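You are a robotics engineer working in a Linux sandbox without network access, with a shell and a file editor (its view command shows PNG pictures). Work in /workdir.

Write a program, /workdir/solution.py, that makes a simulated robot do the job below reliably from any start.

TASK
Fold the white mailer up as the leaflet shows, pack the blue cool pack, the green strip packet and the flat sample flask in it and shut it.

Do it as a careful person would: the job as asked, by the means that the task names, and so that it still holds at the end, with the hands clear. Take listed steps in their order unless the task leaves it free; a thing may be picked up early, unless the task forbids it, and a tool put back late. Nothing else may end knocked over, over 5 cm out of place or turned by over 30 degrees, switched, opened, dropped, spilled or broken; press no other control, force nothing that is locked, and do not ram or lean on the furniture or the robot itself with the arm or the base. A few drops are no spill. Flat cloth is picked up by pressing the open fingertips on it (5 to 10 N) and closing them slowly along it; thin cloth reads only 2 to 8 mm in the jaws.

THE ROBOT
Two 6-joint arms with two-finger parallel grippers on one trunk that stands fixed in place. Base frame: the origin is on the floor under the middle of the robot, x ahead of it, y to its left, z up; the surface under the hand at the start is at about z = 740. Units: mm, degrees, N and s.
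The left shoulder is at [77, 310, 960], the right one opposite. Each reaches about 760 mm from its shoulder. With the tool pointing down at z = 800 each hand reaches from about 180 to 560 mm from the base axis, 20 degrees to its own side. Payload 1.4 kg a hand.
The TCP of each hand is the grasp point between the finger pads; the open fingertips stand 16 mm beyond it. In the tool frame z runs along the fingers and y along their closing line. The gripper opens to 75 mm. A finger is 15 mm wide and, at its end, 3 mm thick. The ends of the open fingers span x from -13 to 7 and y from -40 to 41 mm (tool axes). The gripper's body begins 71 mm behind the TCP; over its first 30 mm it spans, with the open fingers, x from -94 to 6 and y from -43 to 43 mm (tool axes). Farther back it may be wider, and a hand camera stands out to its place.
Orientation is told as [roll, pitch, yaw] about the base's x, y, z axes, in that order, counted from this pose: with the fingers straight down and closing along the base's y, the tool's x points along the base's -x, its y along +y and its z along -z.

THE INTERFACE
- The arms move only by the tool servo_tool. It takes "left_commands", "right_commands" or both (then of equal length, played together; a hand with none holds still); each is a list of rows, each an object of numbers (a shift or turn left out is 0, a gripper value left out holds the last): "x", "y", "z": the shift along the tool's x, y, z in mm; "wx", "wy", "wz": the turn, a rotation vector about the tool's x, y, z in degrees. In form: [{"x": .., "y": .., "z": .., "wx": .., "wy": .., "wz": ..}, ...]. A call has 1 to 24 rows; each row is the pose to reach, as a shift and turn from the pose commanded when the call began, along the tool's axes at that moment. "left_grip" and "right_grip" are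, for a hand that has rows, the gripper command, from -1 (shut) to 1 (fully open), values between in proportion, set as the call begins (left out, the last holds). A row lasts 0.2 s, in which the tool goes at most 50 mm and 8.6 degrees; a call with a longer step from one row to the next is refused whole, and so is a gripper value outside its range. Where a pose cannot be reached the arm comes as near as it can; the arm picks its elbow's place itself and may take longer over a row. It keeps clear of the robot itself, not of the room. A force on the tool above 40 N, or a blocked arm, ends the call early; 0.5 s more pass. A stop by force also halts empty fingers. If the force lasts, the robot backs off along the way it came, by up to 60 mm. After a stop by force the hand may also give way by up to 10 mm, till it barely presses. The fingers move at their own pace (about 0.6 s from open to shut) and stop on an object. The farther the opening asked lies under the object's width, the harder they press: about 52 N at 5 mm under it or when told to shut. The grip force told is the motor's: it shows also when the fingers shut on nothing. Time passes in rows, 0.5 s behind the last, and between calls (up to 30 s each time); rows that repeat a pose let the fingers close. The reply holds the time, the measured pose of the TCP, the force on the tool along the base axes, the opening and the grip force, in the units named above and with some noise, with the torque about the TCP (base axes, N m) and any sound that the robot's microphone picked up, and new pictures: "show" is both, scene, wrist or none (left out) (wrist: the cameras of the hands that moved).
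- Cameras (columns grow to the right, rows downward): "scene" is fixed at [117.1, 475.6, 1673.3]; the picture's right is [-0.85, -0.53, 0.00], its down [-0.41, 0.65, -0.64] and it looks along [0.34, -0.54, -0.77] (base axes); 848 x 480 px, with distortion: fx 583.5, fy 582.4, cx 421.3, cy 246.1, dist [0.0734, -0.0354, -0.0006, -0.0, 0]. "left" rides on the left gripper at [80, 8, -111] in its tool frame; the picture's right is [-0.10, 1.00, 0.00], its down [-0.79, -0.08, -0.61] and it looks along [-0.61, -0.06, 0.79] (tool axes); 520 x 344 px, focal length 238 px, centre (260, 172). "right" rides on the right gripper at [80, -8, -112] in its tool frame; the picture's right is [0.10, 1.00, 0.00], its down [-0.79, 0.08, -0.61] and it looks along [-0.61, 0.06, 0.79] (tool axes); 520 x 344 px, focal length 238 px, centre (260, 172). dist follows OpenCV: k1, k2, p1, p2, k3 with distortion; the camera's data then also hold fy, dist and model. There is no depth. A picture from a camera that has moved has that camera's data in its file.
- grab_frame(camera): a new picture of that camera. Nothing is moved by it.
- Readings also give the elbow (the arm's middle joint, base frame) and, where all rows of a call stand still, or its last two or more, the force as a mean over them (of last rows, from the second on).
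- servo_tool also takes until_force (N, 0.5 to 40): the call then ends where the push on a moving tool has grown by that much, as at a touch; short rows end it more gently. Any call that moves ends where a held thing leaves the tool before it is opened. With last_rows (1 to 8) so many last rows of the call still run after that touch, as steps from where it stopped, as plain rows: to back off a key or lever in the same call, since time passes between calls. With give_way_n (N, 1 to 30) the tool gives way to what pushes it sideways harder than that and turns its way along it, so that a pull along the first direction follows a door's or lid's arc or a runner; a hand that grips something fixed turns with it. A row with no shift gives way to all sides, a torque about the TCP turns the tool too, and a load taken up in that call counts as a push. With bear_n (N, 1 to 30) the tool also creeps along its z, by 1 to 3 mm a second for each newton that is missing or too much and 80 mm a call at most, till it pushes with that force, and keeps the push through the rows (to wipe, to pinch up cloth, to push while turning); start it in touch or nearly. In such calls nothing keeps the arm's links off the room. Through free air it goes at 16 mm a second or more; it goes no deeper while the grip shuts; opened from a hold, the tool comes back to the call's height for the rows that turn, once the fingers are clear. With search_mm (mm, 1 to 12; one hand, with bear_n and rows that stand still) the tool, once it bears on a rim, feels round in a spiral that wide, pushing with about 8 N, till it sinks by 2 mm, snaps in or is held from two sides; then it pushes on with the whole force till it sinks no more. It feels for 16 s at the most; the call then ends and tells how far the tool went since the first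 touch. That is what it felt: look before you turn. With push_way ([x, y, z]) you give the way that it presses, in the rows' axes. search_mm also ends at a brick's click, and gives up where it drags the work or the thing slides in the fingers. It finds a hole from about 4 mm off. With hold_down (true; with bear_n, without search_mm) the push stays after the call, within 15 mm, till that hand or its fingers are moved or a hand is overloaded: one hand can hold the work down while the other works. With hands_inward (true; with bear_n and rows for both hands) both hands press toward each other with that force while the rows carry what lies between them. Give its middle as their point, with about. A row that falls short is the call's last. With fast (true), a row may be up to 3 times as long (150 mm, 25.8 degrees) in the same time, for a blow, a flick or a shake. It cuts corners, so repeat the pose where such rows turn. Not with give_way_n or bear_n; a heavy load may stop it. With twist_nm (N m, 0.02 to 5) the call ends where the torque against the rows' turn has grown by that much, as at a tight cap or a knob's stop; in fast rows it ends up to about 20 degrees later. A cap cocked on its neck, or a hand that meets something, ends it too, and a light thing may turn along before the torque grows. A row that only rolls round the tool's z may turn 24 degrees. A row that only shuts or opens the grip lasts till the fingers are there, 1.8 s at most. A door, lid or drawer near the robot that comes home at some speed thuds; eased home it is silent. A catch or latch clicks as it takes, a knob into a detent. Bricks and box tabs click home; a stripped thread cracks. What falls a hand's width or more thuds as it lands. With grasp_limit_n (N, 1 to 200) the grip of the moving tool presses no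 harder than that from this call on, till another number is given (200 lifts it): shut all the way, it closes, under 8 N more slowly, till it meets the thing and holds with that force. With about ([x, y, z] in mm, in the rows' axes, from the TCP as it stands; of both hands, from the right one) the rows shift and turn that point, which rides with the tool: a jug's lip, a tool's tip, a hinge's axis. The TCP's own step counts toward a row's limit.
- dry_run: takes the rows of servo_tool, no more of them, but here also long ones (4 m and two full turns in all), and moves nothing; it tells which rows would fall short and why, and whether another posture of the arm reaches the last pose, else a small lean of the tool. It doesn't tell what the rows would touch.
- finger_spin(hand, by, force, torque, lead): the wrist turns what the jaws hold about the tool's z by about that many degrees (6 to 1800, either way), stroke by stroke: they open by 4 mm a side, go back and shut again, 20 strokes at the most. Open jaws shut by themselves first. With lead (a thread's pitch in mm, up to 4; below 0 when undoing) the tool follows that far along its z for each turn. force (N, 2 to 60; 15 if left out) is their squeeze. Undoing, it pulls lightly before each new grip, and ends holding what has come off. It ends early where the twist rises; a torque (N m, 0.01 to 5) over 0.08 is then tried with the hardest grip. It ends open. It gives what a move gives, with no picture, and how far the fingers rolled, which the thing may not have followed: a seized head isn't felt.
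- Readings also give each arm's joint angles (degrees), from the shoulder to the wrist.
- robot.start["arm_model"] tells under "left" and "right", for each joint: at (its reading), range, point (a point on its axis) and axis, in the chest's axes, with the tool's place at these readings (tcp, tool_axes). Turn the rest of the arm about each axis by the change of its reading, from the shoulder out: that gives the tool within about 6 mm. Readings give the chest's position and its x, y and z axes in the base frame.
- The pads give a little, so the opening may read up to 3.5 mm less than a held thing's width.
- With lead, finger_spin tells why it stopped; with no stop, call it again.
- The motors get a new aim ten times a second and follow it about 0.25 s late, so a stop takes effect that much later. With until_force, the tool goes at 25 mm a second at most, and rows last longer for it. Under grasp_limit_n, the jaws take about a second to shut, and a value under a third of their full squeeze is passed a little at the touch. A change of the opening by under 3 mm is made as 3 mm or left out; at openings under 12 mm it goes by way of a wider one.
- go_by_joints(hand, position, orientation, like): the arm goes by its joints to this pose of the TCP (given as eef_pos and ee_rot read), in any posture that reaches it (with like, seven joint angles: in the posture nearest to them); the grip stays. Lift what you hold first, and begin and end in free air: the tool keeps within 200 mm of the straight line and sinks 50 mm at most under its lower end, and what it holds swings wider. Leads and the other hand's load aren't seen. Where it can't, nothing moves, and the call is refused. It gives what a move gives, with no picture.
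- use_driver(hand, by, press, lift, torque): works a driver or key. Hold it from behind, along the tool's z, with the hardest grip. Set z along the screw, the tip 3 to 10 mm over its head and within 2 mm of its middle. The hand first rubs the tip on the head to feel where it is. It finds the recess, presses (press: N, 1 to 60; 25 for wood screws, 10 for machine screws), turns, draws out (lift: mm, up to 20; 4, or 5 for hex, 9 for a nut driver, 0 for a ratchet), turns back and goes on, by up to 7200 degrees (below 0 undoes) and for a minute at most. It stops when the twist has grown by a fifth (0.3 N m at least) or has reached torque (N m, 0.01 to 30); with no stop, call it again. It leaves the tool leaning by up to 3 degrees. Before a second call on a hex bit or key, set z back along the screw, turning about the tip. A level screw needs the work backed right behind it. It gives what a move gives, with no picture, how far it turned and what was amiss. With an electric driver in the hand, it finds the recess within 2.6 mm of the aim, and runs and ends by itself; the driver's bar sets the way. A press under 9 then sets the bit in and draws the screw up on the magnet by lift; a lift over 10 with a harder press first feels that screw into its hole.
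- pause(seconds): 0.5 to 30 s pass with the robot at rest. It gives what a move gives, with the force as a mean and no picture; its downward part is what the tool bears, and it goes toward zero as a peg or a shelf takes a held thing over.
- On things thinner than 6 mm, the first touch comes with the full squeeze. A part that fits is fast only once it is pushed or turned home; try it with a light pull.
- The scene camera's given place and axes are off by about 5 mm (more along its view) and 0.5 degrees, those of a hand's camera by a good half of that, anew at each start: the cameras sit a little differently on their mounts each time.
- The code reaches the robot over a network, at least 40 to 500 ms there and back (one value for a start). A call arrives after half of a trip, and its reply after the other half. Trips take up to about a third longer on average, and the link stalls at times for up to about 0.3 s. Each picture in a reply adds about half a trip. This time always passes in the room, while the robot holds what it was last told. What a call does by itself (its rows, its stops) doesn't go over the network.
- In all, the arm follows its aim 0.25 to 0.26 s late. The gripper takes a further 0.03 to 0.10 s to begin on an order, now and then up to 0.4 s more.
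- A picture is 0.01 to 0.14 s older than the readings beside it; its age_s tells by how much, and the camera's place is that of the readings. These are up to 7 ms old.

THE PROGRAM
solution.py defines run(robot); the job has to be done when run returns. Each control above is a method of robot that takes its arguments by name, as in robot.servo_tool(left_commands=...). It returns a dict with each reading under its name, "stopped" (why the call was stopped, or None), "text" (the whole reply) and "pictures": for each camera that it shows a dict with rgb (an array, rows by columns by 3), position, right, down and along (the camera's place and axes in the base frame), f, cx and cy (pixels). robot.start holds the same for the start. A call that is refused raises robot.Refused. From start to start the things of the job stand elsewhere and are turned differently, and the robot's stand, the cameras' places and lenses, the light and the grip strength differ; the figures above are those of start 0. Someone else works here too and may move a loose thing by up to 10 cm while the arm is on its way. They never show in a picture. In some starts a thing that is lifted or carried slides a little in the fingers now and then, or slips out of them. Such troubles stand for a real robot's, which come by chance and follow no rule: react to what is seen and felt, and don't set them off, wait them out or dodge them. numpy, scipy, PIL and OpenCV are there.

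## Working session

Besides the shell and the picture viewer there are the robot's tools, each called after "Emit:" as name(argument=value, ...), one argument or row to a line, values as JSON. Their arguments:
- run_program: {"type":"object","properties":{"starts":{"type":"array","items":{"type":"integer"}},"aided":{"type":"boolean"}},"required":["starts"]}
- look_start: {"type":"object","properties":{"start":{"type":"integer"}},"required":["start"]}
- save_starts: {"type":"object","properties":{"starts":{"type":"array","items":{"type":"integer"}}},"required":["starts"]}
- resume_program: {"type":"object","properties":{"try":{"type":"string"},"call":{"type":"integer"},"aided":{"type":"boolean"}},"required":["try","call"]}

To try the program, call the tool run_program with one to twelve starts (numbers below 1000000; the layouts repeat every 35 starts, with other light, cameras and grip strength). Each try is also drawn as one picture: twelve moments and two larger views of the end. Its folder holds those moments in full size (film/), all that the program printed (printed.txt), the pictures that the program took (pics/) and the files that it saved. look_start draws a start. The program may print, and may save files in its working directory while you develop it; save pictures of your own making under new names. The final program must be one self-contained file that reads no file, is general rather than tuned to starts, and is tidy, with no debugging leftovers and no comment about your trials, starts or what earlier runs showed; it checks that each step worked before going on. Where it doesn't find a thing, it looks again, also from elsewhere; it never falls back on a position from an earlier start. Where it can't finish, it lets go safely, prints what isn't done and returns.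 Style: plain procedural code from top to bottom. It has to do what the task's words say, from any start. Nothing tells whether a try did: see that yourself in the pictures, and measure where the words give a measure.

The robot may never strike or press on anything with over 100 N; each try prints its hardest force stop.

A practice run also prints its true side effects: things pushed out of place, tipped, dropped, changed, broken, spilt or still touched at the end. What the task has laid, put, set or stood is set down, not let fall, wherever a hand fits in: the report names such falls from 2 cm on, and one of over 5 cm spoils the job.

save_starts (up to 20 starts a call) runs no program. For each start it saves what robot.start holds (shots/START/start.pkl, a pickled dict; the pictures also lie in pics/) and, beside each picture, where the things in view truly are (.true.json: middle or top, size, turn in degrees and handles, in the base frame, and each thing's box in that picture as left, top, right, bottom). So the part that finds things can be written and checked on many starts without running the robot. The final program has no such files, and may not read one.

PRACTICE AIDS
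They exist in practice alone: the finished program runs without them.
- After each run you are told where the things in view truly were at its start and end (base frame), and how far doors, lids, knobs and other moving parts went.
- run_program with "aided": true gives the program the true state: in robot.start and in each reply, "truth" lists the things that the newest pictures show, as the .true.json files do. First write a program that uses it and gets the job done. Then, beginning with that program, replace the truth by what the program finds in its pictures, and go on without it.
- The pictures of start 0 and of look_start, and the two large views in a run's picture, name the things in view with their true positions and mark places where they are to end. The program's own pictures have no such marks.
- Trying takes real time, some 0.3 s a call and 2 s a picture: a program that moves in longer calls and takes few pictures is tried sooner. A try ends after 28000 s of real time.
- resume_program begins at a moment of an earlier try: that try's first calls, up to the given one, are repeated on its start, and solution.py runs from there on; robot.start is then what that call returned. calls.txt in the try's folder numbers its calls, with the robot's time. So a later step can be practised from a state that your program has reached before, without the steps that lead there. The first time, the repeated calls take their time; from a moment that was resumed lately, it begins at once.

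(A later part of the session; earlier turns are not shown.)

```bash
cd /workdir/dev && sed -n 420,900p main.py
```

```text
    """Points along an outline and its direction there."""
    samples = []
    for a, b in zip(outline, np.roll(outline, -1, 0)):
        n = int(np.linalg.norm(b - a) / step + .3)
        samples += [(*(a + (b - a) * (k + .5) / n), *unit(b - a)) for k in range(n)]
    return np.array(samples)


RIMS = {name: rim_samples(panel.outline) for name, panel in PANELS.items()}
BLANK = np.array([(x, y, 0) for rim in RIMS.values() for x, y in rim[::3, :2]])

# ---------------------------------------------------------------- pictures

# `contrast` is each pixel's distance from the table's colour, `table` marks the pixels that have that colour.
Shot = namedtuple("Shot", "hand joints slack opening f centre rgb contrast table")
FINGER_EDGE = np.array([(6, .1, 16), (6, 1.8, 16), (6.8, 5.6, -11.6), (6.8, 22.8, -51.5)])


def shot_of(hand, picture):
    rgb = cv2.GaussianBlur(picture["rgb"].astype(np.float32), (0, 0), .7)
    r, g, b = rgb.transpose(2, 0, 1)
    brown = (r > 1.45 * b) & (r > 1.12 * g) & (r < 1.75 * g) & (g > 1.1 * b) & (r > 45)
    if brown.sum() > 3000:
        S.tone[hand] = unit(np.median(rgb[brown], 0))
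    contrast = np.linalg.norm(np.cross(rgb, S.tone[hand]), axis=2).astype(np.float32)
    table = (contrast < .13 * np.linalg.norm(rgb, axis=2)) & (r > 35) & (g / S.tone[hand][1] > .8 * b / S.tone[hand][2])
    return Shot(hand, read_joints(hand), S.slack[hand], width(hand), picture["f"], vec(picture["cx"], picture["cy"]),
                rgb, contrast, table)


def snap(hand):
    return shot_of(hand, S.robot.grab_frame(camera=NAME[hand])["pictures"][NAME[hand]])


def told_mount(hand, picture):
    p, R = read_pose(hand)
    u, _, v = np.linalg.svd(np.c_[picture["right"], picture["down"], picture["along"]])
    return R.T @ (picture["position"] - p), R.T @ u @ v


def shot_chain(shot):
    play = vec(S.play[shot.hand] * shot.slack, 0, 0, 0, 0, 0)
    return chain(shot.hand, shot.joints + S.offset[shot.hand] + play)


def camera_of(shot):
    p, R = shot_chain(shot)[:2]
    place, axes = S.mount[shot.hand]
    return p + R @ place, R @ axes


def project(shot, camera, points):
    seen = (points - camera[0]) @ camera[1]
    return shot.centre + shot.f * seen[..., :2] / np.maximum(seen[..., 2:], 5)


def sample(image, uv):
    return cv2.remap(image, uv[..., 0].astype(np.float32), uv[..., 1].astype(np.float32), cv2.INTER_LINEAR)


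def robust_step(J, misses, scale, information, so_far):
    """A Gauss-Newton step that discounts outliers, and the information that the measurements add."""
    step = np.zeros(J.shape[1])
    for _ in range(6):
        weights = 1 / (1 + ((misses - J @ step) / scale) ** 2) ** 2
        gained = J.T @ (J * weights[:, None])
        step = np.linalg.solve(gained + information, J.T @ (weights * misses) - information @ so_far)
    return step, gained


def find_mount(shot):
    """Corrects the camera's place on the hand from the outline of the open fingers against the white card."""
    grey = shot.rgb.mean(2)
    place, axes = S.mount[shot.hand]
    edge = FINGER_EDGE + (0, shot.opening / 2, 0)
    stretches = [(a * (1, s, 1), b * (1, s, 1), s, n)
                 for s in (1, -1) for a, b, n in zip(edge, edge[1:], (6, 12, 16))]
    points = np.array([a + (b - a) * (k + 2) / (n + 3) for a, b, s, n in stretches for k in range(n)])
    along = np.array([unit(b - a) * s for a, b, s, n in stretches for k in range(n)])
    tips = np.array([(6, s * (shot.opening / 2 + .9), 16) for s in (1, -1)])
    found = []
    for u, v in project(shot, (place, axes), tips).astype(int):
        patch = grey[v - 14:v + 22, u - 14:u + 15]
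        labels = cv2.connectedComponents((patch < np.percentile(patch, (10, 90)).mean()).astype(np.uint8))[1]
        if np.percentile(patch[0], 20) < 2 * np.percentile(patch, 5) or not labels[-1].any():
            return None
        rows, columns = np.nonzero(labels == np.bincount(labels[-1][labels[-1] > 0]).argmax())
        found.append((u - 14 + columns[rows <= rows.min() + 1].mean(), v - 14.5 + rows.min()))

    def slopes(at, shift):
        return np.stack([project(shot, (place + shift + e * .01, axes), at) - project(shot, (place + shift, axes), at)
                         for e in np.eye(3)], -1) / .01

    shift = np.zeros(3)
    for _ in range(3):
        misses = (found - project(shot, (place + shift, axes), tips)).ravel()
        shift += robust_step(slopes(tips, shift).reshape(4, 3), misses, 100, np.eye(3) * .02, shift)[0]
    coarse = shift.copy()
    for reach in (5, 3, 2):
        uv = project(shot, (place + shift, axes), points)
        normal = normals(project(shot, (place + shift, axes), points + along * .1) - uv)
        offsets = np.arange(-reach - .5, reach + .51, .25)
        values = sample(grey, uv[:, None] + normal[:, None] * offsets[:, None])
        rise = np.maximum(values[:, 4:] - values[:, :-4], 0)
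        peak = np.maximum(rise - .6 * rise.max(1, keepdims=True), 0) + 1e-9
        clear = rise.max(1) > 8
        J = np.einsum("nij,ni->nj", slopes(points, shift), normal)
        shift += robust_step(J[clear], (peak @ offsets[2:-2] / peak.sum(1))[clear], 1, np.eye(3) * .05, shift - coarse)[0]
    return shift + (1, 0, -2.5) if np.linalg.norm(shift) < 12 else None


def normals(directions):
    return np.c_[directions[:, 1], -directions[:, 0]] / (np.linalg.norm(directions, axis=1)[:, None] + 1e-9)


def find_edges(shot, uv, normal, reach):
    """How far along each outward normal a thing gives way to the table, and whether it does."""
    offsets = np.arange(-reach - 3, reach + 3.01, .5)
    lines = uv[:, None] + normal[:, None] * offsets[:, None]
    contrast, table = sample(shot.contrast, lines), sample(shot.table.astype(np.float32), lines)
    drop = (contrast[:, 5:-7] - contrast[:, 7:-5]) * (contrast[:, 1:-11] > 30) * (table[:, 12:] > .5)
    n, k = np.arange(len(uv)), np.argmax(drop * np.exp(-.5 * (offsets[6:-6] / reach) ** 2), 1)
    k = np.clip(k, 1, drop.shape[1] - 2)
    before, at, after = drop[n, k - 1], drop[n, k], drop[n, k + 1]
    fine = np.clip((before - after) / (2 * (before - 2 * at + after) - 1e-6), -1, 1)
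    return offsets[6:-6][k] + fine / 2, at > 7


def placed_panels(box, folds, eye):
    """Each panel's axes, and the place of its origin on the face that is turned to the eye."""
    M, placed = rz(box[2]), {}
    for name, (R, p) in panel_frames(folds).items():
        R, p = M @ R, M @ p + (box[0], box[1], TABLE)
        placed[name] = R, p + R[:, 2] * CARD * (R[:, 2] @ (eye - p) > 0)
    return placed


def silhouette(polygons, shape):
    mask = np.zeros(shape, np.uint8)
    for polygon in polygons:
        cv2.fillPoly(mask, [np.round(np.clip(polygon, -4000, 4000) * 8).astype(np.int32)], 1, shift=3)
    return mask


def outlines(placed):
    return [PANELS[name].outline @ R[:, :2].T + p for name, (R, p) in placed.items()]


def mailer_rim(shot, camera, folds):
    """The points of the mailer's silhouette in a picture: place, pixel, outward normal and panel."""
    placed = placed_panels(S.box, folds, camera[0])
    names = [name for name in placed for _ in RIMS[name]]
    points = np.concatenate([RIMS[name][:, :2] @ R[:, :2].T + p for name, (R, p) in placed.items()])
    along = np.concatenate([RIMS[name][:, 2:] @ R[:, :2].T for name, (R, p) in placed.items()])
    uv = project(shot, camera, points)
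    normal = normals(project(shot, camera, points + along) - uv)
    covered = silhouette([project(shot, camera, o) for o in outlines(placed)], shot.table.shape).astype(np.float32)
    ahead, behind = (sample(covered, uv[:, None] + normal[:, None] * vec(2, 3.5, 5)[:, None] * s) for s in (1, -1))
    normal[ahead[:, 0] > behind[:, 0]] *= -1
    keep = (np.minimum(ahead.max(1), behind.max(1)) < .3) & (np.abs(ahead[:, 0] - behind[:, 0]) > .6)
    keep &= (np.abs(uv - shot.centre) < shot.centre - 3).all(1) & ((points - camera[0]) @ camera[1][:, 2] > 40)
    return points[keep], uv[keep], normal[keep], [name for name, kept in zip(names, keep) if kept]


def state_of(hand):
    """Where a hand's six joint offsets and its play lie in the estimated state, after the mailer's x, y and yaw."""
    return np.arange(7) + (3 if hand == LEFT else 10)


def fit_mailer(shot, loose=None, reaches=(10, 7, 5, 3, 2), guess=None):
    """Fits the mailer's outline to a picture: a Kalman update of its pose, of the arm's errors and of
    the loose folds (name: doubt in degrees, updated too). A guess is the pose at which the mailer seems to lie.
    Returns how many points of the outline were found."""
    hand, loose = shot.hand, loose or {}
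    information = np.diag(1 / vec(*np.ones(17), 1.2, 1.2, 1.2, .4, .4, .4, *loose.values()) ** 2)
    information[:17, :17] = np.linalg.inv(S.doubt)
    so_far, found, targets = np.zeros(len(information)), 0, None
    if guess is not None:
        targets = project(shot, camera_of(shot), BLANK @ rz(guess[2]).T + (guess[0], guess[1], TABLE))
        near = (np.abs(targets - shot.centre) < shot.centre).all(1)
        flat, targets = BLANK[near], targets[near]
    for reach in (0, 0, 0) * (guess is not None) + tuple(reaches):
        p, R, pivots, axes = shot_chain(shot)
        tip, (eye, lens) = p + R @ TIP, camera_of(shot)
        camera = tip + turn(so_far[20:23]) @ (eye - tip) + so_far[17:20], turn(so_far[20:23]) @ lens
        if reach:
            points, uv, normal, names = mailer_rim(shot, camera, S.folds)
            if len(points) < 10:
                return 0
            misses, clear = find_edges(shot, uv, normal, reach)
        else:
            points = np.tile(flat @ rz(S.box[2]).T + from_box((0, 0, 0)), (2, 1))
            normal, names = np.repeat(np.eye(2), len(flat), 0), ["base"] * len(points)
            misses = ((np.tile(targets, (2, 1)) - project(shot, camera, points)) * normal).sum(1)
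            clear = np.ones(len(points), bool)
        here = project(shot, camera, points)
        slope = np.stack([((project(shot, camera, points + e * .1) - here) * normal).sum(1) / .1 for e in np.eye(3)], 1)

        def swing(axis, pivot):
            return np.radians(np.cross(points - pivot, slope) @ axis)

        J = np.zeros((len(points), len(so_far)))
        J[:, :3] = np.c_[slope[:, :2], swing(vec(0, 0, 1), from_box((0, 0, 0)))]
        J[:, state_of(hand)] = -np.c_[np.transpose([swing(*joint) for joint in zip(axes, pivots)]),
                                      swing(axes[0], pivots[0]) * shot.slack]
        J[:, 17:23] = -np.c_[slope, np.transpose([swing(e, tip) for e in np.eye(3)])]
        placed = placed_panels(S.box, S.folds, eye)
        for k, name in enumerate(loose):
            R, p = placed[name]
            rides = [name in lineage(n) for n in names]
            J[:, 23 + k] = swing(R[:, :2] @ PANELS[name].axis, p + R[:, :2] @ PANELS[name].hinge) * rides
        step, gained = robust_step(J[clear], misses[clear], max(reach / 3, .8) if reach else 1000, information, so_far)
        found = int((clear & (np.abs(misses - J @ step) < 1.2)).sum())
        so_far += step
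        S.box = S.box + step[:3]
        for h in NAME:
            S.offset[h], S.play[h] = S.offset[h] + step[state_of(h)[:6]], S.play[h] + step[state_of(h)[6]]
        for k, name in enumerate(loose):
            S.folds[name] += step[23 + k]
    doubt = np.linalg.inv(information + gained)
    S.doubt = doubt[:17, :17]
    loose.update(zip(loose, np.sqrt(np.diag(doubt)[23:] + 1)))
    return found


def doubt_mailer(shift, yaw):
    """Notes that the mailer may have moved."""
    S.doubt[:3, :3] += np.diag(vec(shift, shift, yaw) ** 2)


def from_above(shot, image, middle, half, cell, height=0.0):
    """A picture redrawn as a square map of the table: rows along x, columns along y."""
    steps = np.arange(-half, half + 1) * cell
    grid = np.stack(np.broadcast_arrays(middle[0] + steps[:, None], middle[1] + steps, TABLE + height), -1)
    return sample(image.astype(np.float32), project(shot, camera_of(shot), grid))


def search(shot, shapes, middle, size, reach, cell):
    """Slides shapes (lists of polygons round the origin) over the table near `middle`, to where one best matches
    a gap in the table's colour. Returns the score (1 at best), that shape's index and its place."""
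    eye, half, spare = camera_of(shot)[0] - (middle[0], middle[1], TABLE), int(size / cell), int(reach / cell)
    table = from_above(shot, shot.table, middle, half + spare, cell)
    matches = []
    for k, polygons in enumerate(shapes):
        shadows = [(eye + (p - eye) * eye[2] / np.maximum(eye[2] - p[:, 2:], 20))[:, :2] for p in polygons]
        shape = silhouette([shadow[:, ::-1] / cell + half for shadow in shadows], (2 * half + 1,) * 2)
        blurred = cv2.GaussianBlur(shape.astype(np.float32), (0, 0), 3)
        pattern = np.where(shape, (2 * blurred - 2.1) * (blurred > .62), 2 * blurred).astype(np.float32)
        _, score, _, (column, row) = cv2.minMaxLoc(cv2.matchTemplate(table, pattern, cv2.TM_CCORR))
        matches.append((score / (pattern[pattern > 0].sum() + 1), k, middle[:2] + (vec(row, column) - spare) * cell))
    return max(matches, key=lambda match: match[0])


def search_mailer(shot, reach, spin, spin_step):
    """The score and pose of the flat blank's best match within a reach and a turn from its expected pose."""
    yaws, eye = S.box[2] + np.arange(-spin, spin + 1, spin_step), camera_of(shot)[0] - from_box((0, 0, 0))
    shapes = [[outline - (0, 0, TABLE) for outline in outlines(placed_panels((0, 0, yaw), S.folds, eye + (0, 0, TABLE)))]
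              for yaw in yaws]
    score, k, place = search(shot, shapes, S.box, 340, reach, 4)
    return score, vec(*place, wrap(yaws[k]))


def whiteness(shot):
    """The picture at a quarter of its size: 1 where something white hides the table, -1 where the table shows."""
    eye, lens = camera_of(shot)
    size = shot.table.shape[1] // 4, shot.table.shape[0] // 4
    pixels = np.stack(np.meshgrid(*map(np.arange, size)), -1) * 4 + 1.5
    rays = np.dstack([(pixels - shot.centre) / shot.f, np.ones(size[::-1])]) @ lens.T
    ground = eye + rays * (TABLE - eye[2]) / np.minimum(rays[..., 2:], -.05)
    inside = sample(S.room, (ground[..., 1::-1] - (MAP_Y[0], MAP_X[0])) / 5) > 12
    white, table = (cv2.resize(mask.astype(np.float32), size, interpolation=cv2.INTER_AREA)
                    for mask in ((shot.rgb[..., 2] > 80) & ~shot.table, shot.table))
    return white * inside - table


def match_mailer(shots, loose, starts):
    """Shifts, turns and folds the mailer till it covers the most white and the least table, from each of some starts
    (pose and loose folds). Returns the best, and how much of the white round it that one explains."""
    views = [(shot, camera_of(shot), whiteness(shot)) for shot in shots]
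    scales = vec(25, 25, 8, *loose.values())

    def masks(x):
        folds = {**S.folds, **dict(zip(loose, x[3:]))}
        return [(silhouette([(project(shot, camera, outline) - 1.5) / 4
                             for outline in outlines(placed_panels(x[:3], folds, camera[0]))], white.shape), white)
                for shot, camera, white in views]

    def cost(u, start):
        return 2 * u[:3] @ u[:3] + 6 * u[3:] @ u[3:] - sum((mask * white).sum() for mask, white in masks(start + u * scales))

    fits = []
    for start in starts:
        u = np.zeros(len(scales))
        for size in (1.5, -.5):
            simplex = np.vstack([u, u + size * np.eye(len(u))])
            fit = minimize(cost, u, (start,), "Nelder-Mead", options=dict(initial_simplex=simplex, xatol=.15, fatol=8))
            u = fit.x
        fits.append((fit.fun, start + u * scales))
    best = min(fits, key=lambda fit: fit[0])[1]
    covered, near = np.sum([((mask * white).sum(), (cv2.dilate(mask, np.ones((13, 13))) * white.clip(0)).sum())
                            for mask, white in masks(best)], 0)
    return best, covered / (near + 25)


# ---------------------------------------------------------------- looking about

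def home(hand):
    return way((290, -320 * hand, TABLE + 190), DOWN, step=70)


def view_way(hand, target, R, distance, slant=18):
    """Puts the hand's camera at a distance from a target, which it sees at a slant from the fingers' direction."""
    eye = target - R @ vec(-sin(slant), 0, cos(slant)) * distance
    return way(eye + R @ (TIP - S.mount[hand][0]), R, step=70)


def lookout(hand):
    """Where a hand waits, above its side of the mailer and with all of it in view."""
    return view_way(hand, vec(np.clip(S.box[0], 380, 450), -65 * hand, TABLE + 60), leaning(75 * hand, 18), 330)


def high_lookout(hand):
    return way((300, -190 * hand, TABLE + 300), leaning(25 * hand, 22), step=70)


def overhead(hand, w):
    """The waypoint between the lookout and a place beside the mailer."""
    tip, spin = w.at + w.R @ (TIP - w.point), turn_of(w.R.T @ lookout(hand).R)
    ways = [way((tip[0], tip[1], max(tip[2], TABLE + 170)), w.R @ turn(spin * share), step=70)
            for share in (.5, .4, .3, .2, .1, 0)]
    return next((w for w in ways if reachable(hand, [w], 10)), ways[-1])


def approach(hand, *ways):
    return [overhead(hand, ways[0]), ways[0]._replace(step=70), *ways[1:]]


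def departure(hand, *ways):
    return [*ways, overhead(hand, (S.aim[hand], *ways)[-1]), lookout(hand)]


def loose_folds():
    """The folds whose angles a picture has to tell, and how doubtful they are."""
    if S.folds["inner", LEFT] or S.folds["inner", RIGHT]:
        return {"lid": 20, "flap": 25} if S.folds["flap"] else {"lid": 4, **S.half_done}
    if S.folds["back"]:
        return {"front": 4, "back": 8, "lid": 4, **S.half_done}
    return {"front": 8} if S.folds["front"] else {}


def recognise(shots, anywhere):
    """Finds the mailer in some pictures, near where it was or anywhere. A creased lid may stand anyhow."""
    loose = loose_folds()
    starts = [vec(*S.box, *(S.folds[name] for name in loose))]
    if S.half_done:
        starts += [vec(*S.box, *(angle if name in S.half_done else S.folds[name] for name in loose)) for angle in (10, 90)]
    if "flap" in loose:
        starts += [vec(*S.box, lid, flap) for lid, flap in ((10, 45), (40, 0), (45, 80), (85, 95))]
    best, share = match_mailer(shots, loose, starts)
    if anywhere:
        shifts = [vec(*(rz(72 * k) @ (75, 0, spin)), *np.zeros(len(loose))) for k in range(5) for spin in (-25, 0, 25)]
        best, share = match_mailer(shots, loose, [best] + [starts[0] + shift for shift in shifts])
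        if "flap" in loose:
            best, share = match_mailer(shots, loose, [vec(*best[:3], *start[3:]) for start in starts])
    far = np.linalg.norm((best[:3] - S.box)[:2])
    if share < (.7 if anywhere else .77 if far < 32 else .88 if len(shots) > 1 else 2):
        return False
    doubt_mailer(6 + far, 2 + abs(best[2] - S.box[2]))
    S.folds.update({name: min(angle, 84) if name == "lid" else angle
                    for name, angle in zip(loose, best[3:]) if abs(angle - S.folds[name]) > 8})
    return sum(fit_mailer(shot, loose, guess=best[:3] if shot is shots[0] else None) for shot in shots) > 60


def look(hands, view):
    if any(np.linalg.norm(S.aim[hand].at - view(hand).at) > 25 or width(hand) < 40 for hand in hands):
        move({hand: [view(hand)] for hand in hands}, {hand: 75 for hand in hands}, dwell=1)
    return [snap(hand) for hand in hands]


def locate(*hands):
    """Finds the mailer anew from the lookouts of these hands. Unless it is plainly about where it was,
    every free hand looks, also from higher up."""
    S.shots = look(hands, lookout)
    if recognise(S.shots, False):
        return
    waiting = {hand: [S.aim[hand]] for hand in NAME if hand not in S.holds}
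    S.shots = look(waiting, high_lookout) + look(waiting, lookout)
    found = recognise(S.shots, True)
    move(waiting)
    if not found:
        raise Failed("the mailer was not seen")


def calibration_shots(hand):
    """Views the flat blank from several postures, which tells the arm's errors and the camera's place."""
    middle = from_box((0, 10, 0))
    heading = heading_from_shoulder(hand, middle)
    shots = []
    for lean, roll, distance, slant in ((5, 0, 300, 18), (15, -70, 280, 18), (35, 0, 260, 18), (15, 70, 280, 18),
                                        (5, 0, 212, 38), (10, 30 * hand, 215, 38)):
        views = [view_way(hand, middle, leaning(heading, lean + more, roll), distance, slant) for more in range(0, 40, 5)]
        views = [w for w in views if reachable(hand, [w]) and w.at[2] > TABLE + 30]
        if views:
            move({hand: views[:1]}, {hand: 75}, dwell=1)
            shots.append(snap(hand))
    shifts = [shift for shift in map(find_mount, shots) if shift is not None]
    if shifts:
        S.mount[hand] = S.mount[hand][0] + np.median(shifts, 0), S.mount[hand][1]
    return shots


MAP_X, MAP_Y = np.arange(-200, 1301, 5), np.arange(-750, 751, 5)


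def map_table(shots):
    """Notes the table's front edge, how far back it is clear, and each place's distance from its bounds."""
    free = sum(from_above(shot, shot.table, (550, 0), 150, 5) for shot in shots) > .5
    blank = [(outline[:, :2] - (MAP_X[0], MAP_Y[0]))[:, ::-1] / 5
             for outline in outlines(placed_panels(S.box, {}, vec(0, 0, 0)))]
    hidden = (~free & (silhouette(blank, free.shape) == 0)).astype(np.uint8)
    disc = cv2.getStructuringElement(cv2.MORPH_ELLIPSE, (19, 19))
    blocked = (hidden & cv2.dilate(cv2.erode(hidden, disc), disc, iterations=2)) > 0
    blocked[-1] = True
    S.back = MAP_X[np.argmax(blocked & (MAP_X > 540)[:, None], 0)]
    S.edge = np.percentile(MAP_X[np.argmax(~blocked, 0)][np.abs(MAP_Y) < 400], 60)
    S.room = cv2.distanceTransform((~blocked & (MAP_X >= S.edge)[:, None]).astype(np.uint8), cv2.DIST_L2, 5) * 5


def survey():
    """Finds the blank, calibrates the arms on it, and maps the table."""
    shots = [snap(hand) for hand in NAME]
    _, pose, shot = max(((*search_mailer(shot, 240, 180, 6), shot) for shot in shots), key=lambda match: match[0])
    S.box = pose
    if fit_mailer(shot) < 70:
        raise Failed("the mailer was not seen")
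    for hand in NAME:
        move({-hand: [home(-hand)]})
        for shot in calibration_shots(hand):
            fit_mailer(shot, guess=search_mailer(shot, 40, 9, 3)[1])
            shots.append(shot)
    move({hand: [home(hand)] for hand in NAME}, dwell=1)
    map_table(shots + [snap(hand) for hand in NAME])


# ---------------------------------------------------------------- the things to pack

SIZE = {"cool pack": (95, 52, 17), "strip packet": (80, 40, 17), "flask": (70, 42, 20)}


def colour_of(name, shot):
    r, g, b = shot.rgb.transpose(2, 0, 1)
    return {"cool pack": (b > 1.5 * r) & (b > 1.1 * g) & (b > 60),
            "strip packet": (g > 1.3 * r) & (g > 1.15 * b) & (g > 30),
            "flask": (r > 1.6 * g) & (r > 1.5 * b) & (g < 1.25 * b) & (r > 70)}[name]


def spot(name, shot, middle, reach):
    """Looks for a thing near `middle`, by its colour and then its silhouette; notes its pose if it is there."""
    foot = np.array([(1, 1, 0), (1, -1, 0), (-1, -1, 0), (-1, 1, 0)]) * SIZE[name] / 2
    top = foot + (0, 0, SIZE[name][2])
    faces = [foot, top] + [np.array([foot[k - 1], foot[k], top[k], top[k - 1]]) for k in range(4)]
    yaws = np.arange(-90, 90, 4)
    shapes = [[face @ rz(yaw).T for face in faces] for yaw in yaws]
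    coloured = from_above(shot, colour_of(name, shot), middle, reach // 3, 3, 12) > .5
    _, _, blobs, centres = cv2.connectedComponentsWithStats(cv2.dilate(coloured.astype(np.uint8), np.ones((9, 9))))
    matches = [search(shot, shapes, middle[:2] + (centre[::-1] - reach // 3) * 3, 110, 50, 2)
               for area, centre in zip(blobs[1:, 4], centres[1:]) if 130 < area < 2500]
    score, k, place = max(matches, key=lambda match: match[0], default=(0, 0, None))
    if score > .6:
        S.items[name] = vec(*place, yaws[k])
    return score > .6


def find_item(name, first):
    """Looks over the table for a thing, from one view after another."""
    for hand in (first, -first):
        for x, y, height, heading in ((330, 290, 230, 0), (230, 370, 230, 10), (420, 240, 250, -20), (330, 330, 250, 45)):
            w = way((x, -y * hand, TABLE + height), leaning(-heading * hand, (x - 230) / 8), step=70)
            move({hand: [w]}, {hand: 75}, dwell=1)
            if spot(name, snap(hand), vec(500, -250 * hand), 390):
                return
```

```bash
cd /workdir/dev && sed -n 900,1290p main.py
```

```text
                return
    raise Failed(f"the {name} was not seen")


def hand_for(name):
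    return LEFT if S.items[name][1] > 0 else RIGHT


def grasp_way(pose, lean):
    return way((pose[0], pose[1], TABLE + 4), leaning(pose[2], lean), step=25)


def find_grasp(name):
    """The waypoint and lean of a grasp across a thing, or None where it lies out of reach."""
    for lean in (10, 15, 20, 25, 30, 5, 0, -5, -10, -15, -20, -25):
        for flip in (0, 180):
            w = grasp_way(S.items[name] + (0, 0, flip), lean)
            if reachable(hand_for(name), [w, backed(w, 85), raised(w, 35)], 5):
                return w, lean
    return None


def drag_way(hand, at, force=(0, 0, 0)):
    lean = np.interp(np.linalg.norm((at - shoulder(hand))[:2]), (150, 400, 720), (-22, 15, 58))
    return way(at, leaning(heading_from_shoulder(hand, at), lean, 90 * hand), force, step=30)


def drag_nearer(name):
    """Pulls a thing toward a handy place, by a fingertip hooked behind it or else pressed on its top."""
    hand, (x, y, yaw) = hand_for(name), S.items[name]
    ahead = vec(max(400, S.edge + 90) - x, -360 * hand - y, 0)
    inward = unit(ahead)
    extent = (vec(*SIZE[name][:2]) / 2 / (np.abs(inward @ rz(yaw))[:2] + .01)).min()
    start, force, stroke, lost = vec(x, y, TABLE + 5) - inward * (extent + 30), np.zeros(3), 125, 18
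    if ahead[0] > 0 or not reachable(hand, [drag_way(hand, start)]):
        start = vec(x, y, TABLE + SIZE[name][2]) - inward * min(extent - 9, 20)
        force, stroke, lost = inward * 2.5 - (0, 0, 5), extent + 20, 15
    move({hand: landing(drag_way(hand, start, force * (0, 0, 1)), 40)}, {hand: 0})
    move({hand: [drag_way(hand, start + inward * stroke * t, force) for t in (.1, .4, .7, 1)]})
    move({hand: [raised(S.aim[hand], 0), raised(S.aim[hand], 60)]})
    S.items[name] = S.items[name] + inward * (stroke - lost)


def room_at(at):
    """How far a place on the table is from its bounds."""
    return S.room[np.searchsorted(MAP_X[:-1], at[0]), np.searchsorted(MAP_Y[:-1], at[1])]


def lay_flat(name):
    """Brushes a fingertip across a thing, so high that it only meets one that has come to stand on its edge."""
    hand, (x, y, yaw) = hand_for(name), S.items[name]
    middle, across = vec(x, y, TABLE + 32), rz(yaw)[:, 1] * 45
    across = max(across, -across, key=lambda v: min(room_at(middle + v), np.linalg.norm(to_box(middle + v)) - 110))
    start, end = drag_way(hand, middle - across), drag_way(hand, middle + across * .6)
    move({hand: [raised(start, 90, 70), start, end._replace(step=15), raised(end, 90)]}, {hand: 0})
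    S.items[name] = S.items[name] + across * .7


def pick_up(name):
    """Takes a thing across its middle, after dragging it nearer if need be. Returns the hand and its lean."""
    for _ in range(8):
        hand, expected, grasp = hand_for(name), S.items[name], find_grasp(name)
        top = vec(expected[0], expected[1], TABLE + SIZE[name][2])
        move({hand: [backed(grasp[0] if grasp else drag_way(hand, top), 85, 70)]}, {hand: 75}, dwell=1)
        if not spot(name, snap(hand), expected, 165):
            find_item(name, hand)
            if np.linalg.norm((S.items[name] - expected)[:2]) < 25:
                lay_flat(name)
        elif np.linalg.norm((S.items[name] - expected)[:2]) > 25 or hand != hand_for(name):
            continue
        elif grasp and find_grasp(name):
            w, lean = find_grasp(name)
            move({hand: [backed(w, 85, 70), backed(w, 30), w]})
            move({}, {hand: 0}, grasp_limit_n=10)
            if abs(width(hand) - SIZE[name][1] + 1.5) < 5:
                return hand, lean
            on_edge = abs(width(hand) - SIZE[name][2]) < 5
            move({hand: [w, w, backed(w, 85)]}, {hand: 75}, grasp_limit_n=200)
            if on_edge:
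                lay_flat(name)
        elif not grasp:
            drag_nearer(name)
    raise Failed(f"the {name} could not be picked up")


def set_down(hand, name, ways):
    """Carries a thing through waypoints and lets go of it at the last."""
    move({hand: ways}, loaded=True)
    if width(hand) < SIZE[name][1] - 8:
        raise Failed(f"the {name} slipped out")
    move({}, {hand: width(hand) + 9}, grasp_limit_n=200)


def parking_pose(name, hand, lean):
    """A place beside the working area, away from the table's bounds, the blank and the other things."""
    def cost(pose):
        others = [np.linalg.norm((other - pose)[:2]) for key, other in S.items.items() if key != name]
        lacks = vec(70 - room_at(pose), 120 - min(others, default=120), 345 - np.linalg.norm((S.box - pose)[:2]))
        return np.maximum(lacks, 0) @ (50, 30, 5) + abs(pose[0] - 420) + 2 * abs(abs(pose[1]) - 410)

    poses = sorted((vec(x, -y * hand, 0) for x in range(320, 640, 10) for y in range(380, 540, 10)), key=cost)
    return next(pose for pose in poses if reachable(hand, [grasp_way(pose, lean), backed(grasp_way(pose, lean), 85)], 5))


def find_items():
    for name in SIZE:
        find_item(name, RIGHT if name == "flask" else LEFT)


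def clear_away(name):
    """Lays a thing aside, where the mailer will not meet it and a hand can easily fetch it."""
    hand, lean = pick_up(name)
    pose = parking_pose(name, hand, lean)
    w = grasp_way(pose, lean)
    set_down(hand, name, [raised(S.aim[hand], 30), raised(w, 30, 40), raised(w, 1, 20)])
    S.items[name] = pose
    move({hand: [backed(w, 60), home(hand)]})


def floor_of(name):
    """The height at which a thing is to lie in the box, on top of those before it."""
    return CARD + sum(SIZE[other][2] for other in list(SIZE)[:list(SIZE).index(name)])


def shows_in_box(name):
    """Whether the last look at the mailer saw a thing's colour inside it."""
    top = floor_of(name) + SIZE[name][2]
    return any(from_above(shot, colour_of(name, shot), S.box, 20, 3, top).sum() > 8 for shot in S.shots)


def set_for_packing():
    steady(LEFT, lid_grip, 385, -65, 0)
    let_go(LEFT)


def pack(name):
    """Lays a thing in the box, with the hand tilted away from the lid."""
    move({-hand_for(name): [home(-hand_for(name))]})
    locate(hand_for(name))
    if shows_in_box(name):
        return
    hand, lean = pick_up(name)
    floor, tilt = floor_of(name), 8 if hand == LEFT else 17
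    R = rx(tilt) @ leaning(90 + 90 * hand, lean)
    w = box_way((0, 5 + floor / 6, floor + 5 + SIZE[name][1] / 2 * sin(tilt)), R, step=20)
    above = backed(w, (82 - floor) / cos(lean))
    beside = [box_way((hand * 205, -45, 40), R), box_way((hand * 165, -45, 88), R)]
    set_down(hand, name, [raised(S.aim[hand], 32), *beside, above, w])
    move({hand: departure(hand, above, box_way((hand * 110, -50, 130), R))}, dwell=1)
    locate(hand)
    if not shows_in_box(name):
        raise Failed(f"the {name} is not in the box")


# ---------------------------------------------------------------- moving and holding the mailer

def within_room(x, y, yaw):
    """The nearest pose at which the mailer rests on the table and keeps clear of what stands behind it."""
    points = np.concatenate([RIMS[name][:, :2] @ R[:, :2].T + p for name, (R, p) in panel_frames(S.folds).items()])
    points = points @ rz(yaw).T
    farthest = (np.interp(y + points[:, 1], MAP_Y, S.back) - points[:, 0]).min() - 12
    return vec(min(max(x, S.edge + 75 + 15 * abs(cos(yaw))), farthest), y, yaw)


def poses_between(start, goal, n):
    return [start + t * vec(*(goal - start)[:2], wrap(goal[2] - start[2])) for t in np.linspace(0, 1, n + 1)]


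def easy(hand, at):
    """An attitude in which the hand reaches a place with its fingers as upright as may be."""
    far = np.linalg.norm((at - shoulder(hand))[:2])
    heading = heading_from_shoulder(hand, at)
    return leaning(heading, np.interp(far, (400, 720), (0, 52)), np.interp(far, (330, 450), (50, 0)) * hand - heading / 2)


def press_paths(poses):
    """For each hand the path of the best place on the blank to drag it through these poses by.
    The fingertips slip, so the place has to be on the card also where the blank gets only part of the way."""
    flat = silhouette([(panel.outline + 300) / 4 for name, panel in PANELS.items() if "ear" not in name[0]], (150, 150))
    inner = cv2.erode(cv2.dilate(flat, np.ones((3, 3))), np.ones((9, 9)))
    spots = np.argwhere(inner)[:, ::-1] * 4.0 - 300
    paths = np.array([spots @ rz(pose[2])[:2, :2].T + pose[:2] for pose in poses])
    short = poses[0] + .6 * vec(*(poses[-1] - poses[0])[:2], wrap(poses[-1][2] - poses[0][2]))
    slipped = (paths[-1] - short[:2]) @ rz(short[2])[:2, :2]
    stays = sample(inner, (slipped[None] + 300) / 4)[0] > 0
    chosen, inward = {}, {}
    for hand in NAME:
        far = np.linalg.norm(paths - shoulder(hand)[:2], axis=2).max(0)
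        aside = (-hand * (paths[..., 1] - np.array(poses)[:, 1:2])).min(0)
        fit = stays & (paths[..., 0].min(0) > max(S.edge + 20, 255)) & (far < 610)
        if not fit.any():
            return None
        merit = np.minimum(aside, 140 + aside / 10) - np.maximum(far - 480, 0) / 4
        chosen[hand] = np.c_[paths[:, np.argmax(np.where(fit, merit, -1e6))], np.full(len(poses), TABLE + CARD)]
        inward[hand] = [(hand * (at + (HAND_CORNERS - TIP) @ easy(hand, at).T)[:, 1]).max() for at in chosen[hand]]
    return chosen if np.add(inward[LEFT], inward[RIGHT]).max() < -35 else None


def plan_stroke(goal):
    """The poses and fingertip paths of the next stroke. Large turns are made well inside the table's edge."""
    spin = wrap(goal[2] - S.box[2]) * 1.3
    for most in (52, 42, 32, 20, 0):
        x = goal[0] + abs(spin) / 6 if abs(spin) <= most else max(goal[0], S.edge + 145)
        end = vec(x, goal[1], S.box[2] + np.clip(spin, -most, most))
        count = int(max(abs(end[2] - S.box[2]) / 5, np.linalg.norm((end - S.box)[:2]) / 18)) + 2
        poses = [S.box] + [within_room(*pose) for pose in poses_between(S.box, end, count)[1:]]
        paths = press_paths(poses)
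        if paths:
            return poses, paths
    raise Failed("the mailer lies out of reach")


def slide_blank():
    """Drags and turns the blank to where its walls can be raised, in strokes of two pressed fingertips."""
    x = within_room(415, 0, -32)[0]
    goal = within_room(x, 0, np.interp(x, (365, 415), (-22, -40)))
    for _ in range(12):
        locate(LEFT, RIGHT)
        if abs(wrap(goal[2] - S.box[2])) < 4 and np.linalg.norm((goal - S.box)[:2]) < 13:
            return
        poses, paths = plan_stroke(goal)
        landings, strokes = {}, {}
        for hand, path in paths.items():
            landings[hand] = landing(way(path[0], easy(hand, path[0]), (0, 0, -10)))
            strokes[hand] = [way(b, easy(hand, b), (b - a) * 5.6 / (np.linalg.norm(b - a) + .1) - (0, 0, 10), step=70)
                             for a, b in zip(path, path[1:])]
        move(landings, {hand: 0 for hand in NAME})
        S.box = poses[len(poses) * 3 // 4]
        move(strokes)
        move({hand: [raised(S.aim[hand], 0), raised(S.aim[hand], 50)] for hand in NAME})
    raise Failed("the mailer could not be slid into place")


def pinch(hand, least=1, most=4.5, dwell=0):
    """Shuts the jaws and checks by their opening what thickness of card they hold."""
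    move({}, {hand: 0}, dwell=dwell)
    if not least < width(hand) < most:
        raise Failed("the jaws missed the card")


def front_grip(hand, x=55):
    return box_way((hand * x, -58, 35), rx(4) @ leaning(90 + 90 * hand, 35), step=25)


def lid_grip(hand, angle=90, lid=0):
    at = on_panel("lid", hand * 50, 200, {"back": angle, "lid": lid})
    return box_way(at, rx(angle + lid - 90) @ leaning(90 + 90 * hand, 45), step=35)


def lid_prop(hand, angle, lid, forward, press):
    """The hand that pinches the lid sets the back wall's angle and the lid's. The two would buckle under a push
    straight down, so it bears forward too."""
    w = shifted(lid_grip(hand, angle, lid), to_box(S.aim[hand].at)[0] - hand * 50, 0, 0)
    return pushing(w, 0, -forward, -press)


def flap_grip(hand, angle=0, lid=0):
    at = on_panel("flap", hand * 45, 250, {"back": 90, "lid": lid, "flap": angle})
    return box_way(at, rx(lid + angle) @ leaning(90 + 90 * hand, 30), step=35)


def let_go(hand):
    """Opens a hand that holds the mailer and takes it to its lookout."""
    if hand in S.holds:
        clear = {lid_grip: 105, flap_grip: 60}.get(S.holds.pop(hand), 70)
        move({hand: [raised(S.aim[hand], 0)]}, {hand: 55}, dwell=1)
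        move({hand: departure(hand, backed(S.aim[hand], clear))}, dwell=1)


def carry(hand, grip, x, yaw, *angle):
    """Takes the held mailer over the table to a pose."""
    goal, ways = within_room(x, 0, yaw), []
    for S.box in poses_between(S.box, goal, 1 + int(abs(wrap(goal[2] - S.box[2])) / 10)):
        ways.append(grip(hand, *angle))
    move({hand: ways[1:]})


def steady(hand, grip, x, yaw, press):
    """Has a hand pinch the mailer, set it at a pose and press it down; the other hand then looks where it is."""
    let_go(-hand)
    if S.holds.get(hand) is not grip:
        let_go(hand)
        locate(hand)
        w = grip(hand, *{lid_grip: [np.clip(S.folds["back"] + S.folds["lid"] / 2, 75, 95)], front_grip: [],
                         flap_grip: [np.clip(S.folds["flap"], 0, 25), np.clip(S.folds["lid"], 0, 48)]}[grip])
        move({hand: approach(hand, backed(w, 105 if grip is lid_grip else 70), w)}, {hand: 72 if grip is flap_grip else 60})
        S.holds[hand] = grip
        pinch(hand)
    carry(hand, grip, x, yaw)
    S.folds.update({"front": 87} if grip is front_grip else {"back": 88, "lid": 2})
    if press:
        move({hand: [pushing(S.aim[hand], 0, 0, -press)]})
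        locate(-hand)


def hold_lid(hand, x, yaw, angle, lid, forward):
    steady(hand, lid_grip, x, yaw, 3)
    move({hand: [lid_prop(hand, angle, lid, forward, 10)]})
    S.folds.update(back=angle, lid=lid)


def sweep(hand, name, way_at, angles, most):
    """Pushes a panel round its hinge in steps, each with the force that the last one took."""
    hinge = rz(S.box[2]) @ panel_frames(S.folds)[name][0] @ vec(*PANELS[name].axis, 0)
    for before, angle in zip(angles, angles[1:]):
        force = turn(hinge * (angle - before)) @ felt_force(hand)
        move({hand: [way_at(angle)._replace(force=force * min(1, most / (np.linalg.norm(force) + .01)))]})


# ---------------------------------------------------------------- the front and back walls
# Card springs back by nearly half, so each crease is bent well past its angle.

def prise_front():
    """One fingertip stands behind the hinge, the other grips the wall's edge, and the hand tips over."""
    R, foot = leaning(90, 3, -90), (-30, -48, CARD)
    move({LEFT: landing(box_way(foot, R, (0, 0, -18), pad_of(R, 270, 75)))}, {LEFT: 75})
    move({}, {LEFT: 0}, grasp_limit_n=12)
    heel = pad_of(R, 270, width(LEFT))
    for angles in ((5, 10), (15,), (20,), (25,), (31,)):
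        move({LEFT: [box_way(foot, rx(-angle) @ R, (0, 0, -18), heel, 12) for angle in angles]})
    move({LEFT: [raised(S.aim[LEFT], 0), raised(S.aim[LEFT], 60)]}, {LEFT: 75}, grasp_limit_n=200)
    S.folds["front"] += 7


def front_roll(angle, lift=0, press=0):
    at = on_panel("front", 25, -84, {"front": angle}) + (0, 0, lift)
    return box_way(at, leaning(90, 90 - angle, -90), (0, 0, -press), step=30)


def raise_front():
    """Prises the wall's edge off the table, slips a finger under it, pinches the wall and stands it up."""
    for _ in range(4):
        locate(LEFT, RIGHT)
        if S.folds["front"] > 13:
            break
        move({RIGHT: [home(RIGHT)]})
        for _ in range(1 if S.folds["front"] > 4 else 2):
            prise_front()
    else:
        raise Failed("the front wall's edge does not come up")
    hold = box_way((20, 62, CARD), leaning(-40, 48, 90), (0, 0, -12))
    R, z = leaning(90, 55, -90), max(7, 63 * sin(S.folds["front"]) - 12)
    pad = pad_of(R, 90, 36)
    move({LEFT: landing(hold), RIGHT: landing(box_way((25, -132, z), R, point=pad))}, {LEFT: 0, RIGHT: 36})
    move({RIGHT: [box_way((25, -104, z), R, (0, 1, 0), pad, 12), box_way((25, -98, 22), R, (0, 1.5, 1.5), pad, 12)]})
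    move({RIGHT: [box_way((25, -83, 10), R, (0, 2, 0), pad, 12)]})
    S.folds["front"] = 25
    move({RIGHT: [front_roll(35, press=5)]}, {RIGHT: 0})
    pinch(RIGHT)
    move({RIGHT: [front_roll(angle, press=5) for angle in (48, 61, 74, 88, 102)]})
    S.folds["front"] = 52
    move({RIGHT: [front_roll(75), front_roll(55)]})
    move({LEFT: [raised(hold, 0), raised(hold, 80), lookout(LEFT)], RIGHT: []}, {RIGHT: 40})
    move({RIGHT: [backed(S.aim[RIGHT], 55), home(RIGHT)]})


def front_overbend(angle, press=0):
    return box_way(on_panel("front", 5, -84, {"front": angle}), rx(90 - angle) @ leaning(0, 20), (0, 0, -press), step=40)


def crease_front():
    """Bends the front wall far over and waits, till it stays upright."""
    move({RIGHT: [home(RIGHT)]})
    locate(LEFT)
    w = front_overbend(np.clip(S.folds["front"], 62, 90))
    move({LEFT: approach(LEFT, backed(w, 55), w)}, {LEFT: 50})
    pinch(LEFT)
    move({LEFT: [front_overbend(angle, np.interp(angle, (130, 155), (5, 11))) for angle in (75, 90, 105, 120, 134, 147)]})
    S.robot.pause(seconds=14)
    move({LEFT: [front_overbend(angle, 2) for angle in (134, 121, 108, 95)]})
    move({LEFT: [front_overbend(82)]}, {LEFT: 45}, dwell=1)
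    move({LEFT: departure(LEFT, backed(S.aim[LEFT], 55))}, dwell=1)
    S.folds.update({("front ear", side): -9 for side in NAME}, front=85)
    locate(LEFT)
    if S.folds["front"] < 72:
        raise Failed("the front wall does not stay up")


def fork_way(angle):
    """The open jaws astride the lid's side, as it rises about the back wall's hinge."""
    heading, lean, x, y, above = (np.interp(angle, (0, 25, 50, 75), values) for values in (
        (-15, -25, -40, -45), (55, 68, 85, 90), (-60, -60, -55, -50), (244, 240, 220, 200), (20, -12, -4, -2)))
    force = rx(angle) @ vec(0, 0, np.interp(angle, (0, 20), (0, 1.5)))
    return box_way(on_panel("back", x, y, {"back": angle}, above), rx(angle) @ leaning(heading, lean, 90), force,
                   (0, 37.5, 16), 35)


def raise_back():
    """Tips the blank by its front wall, which lifts the lid; forks the lid and swings it up."""
    locate(LEFT, RIGHT)
    under = shifted(fork_way(0), 0, 0, -6)
```

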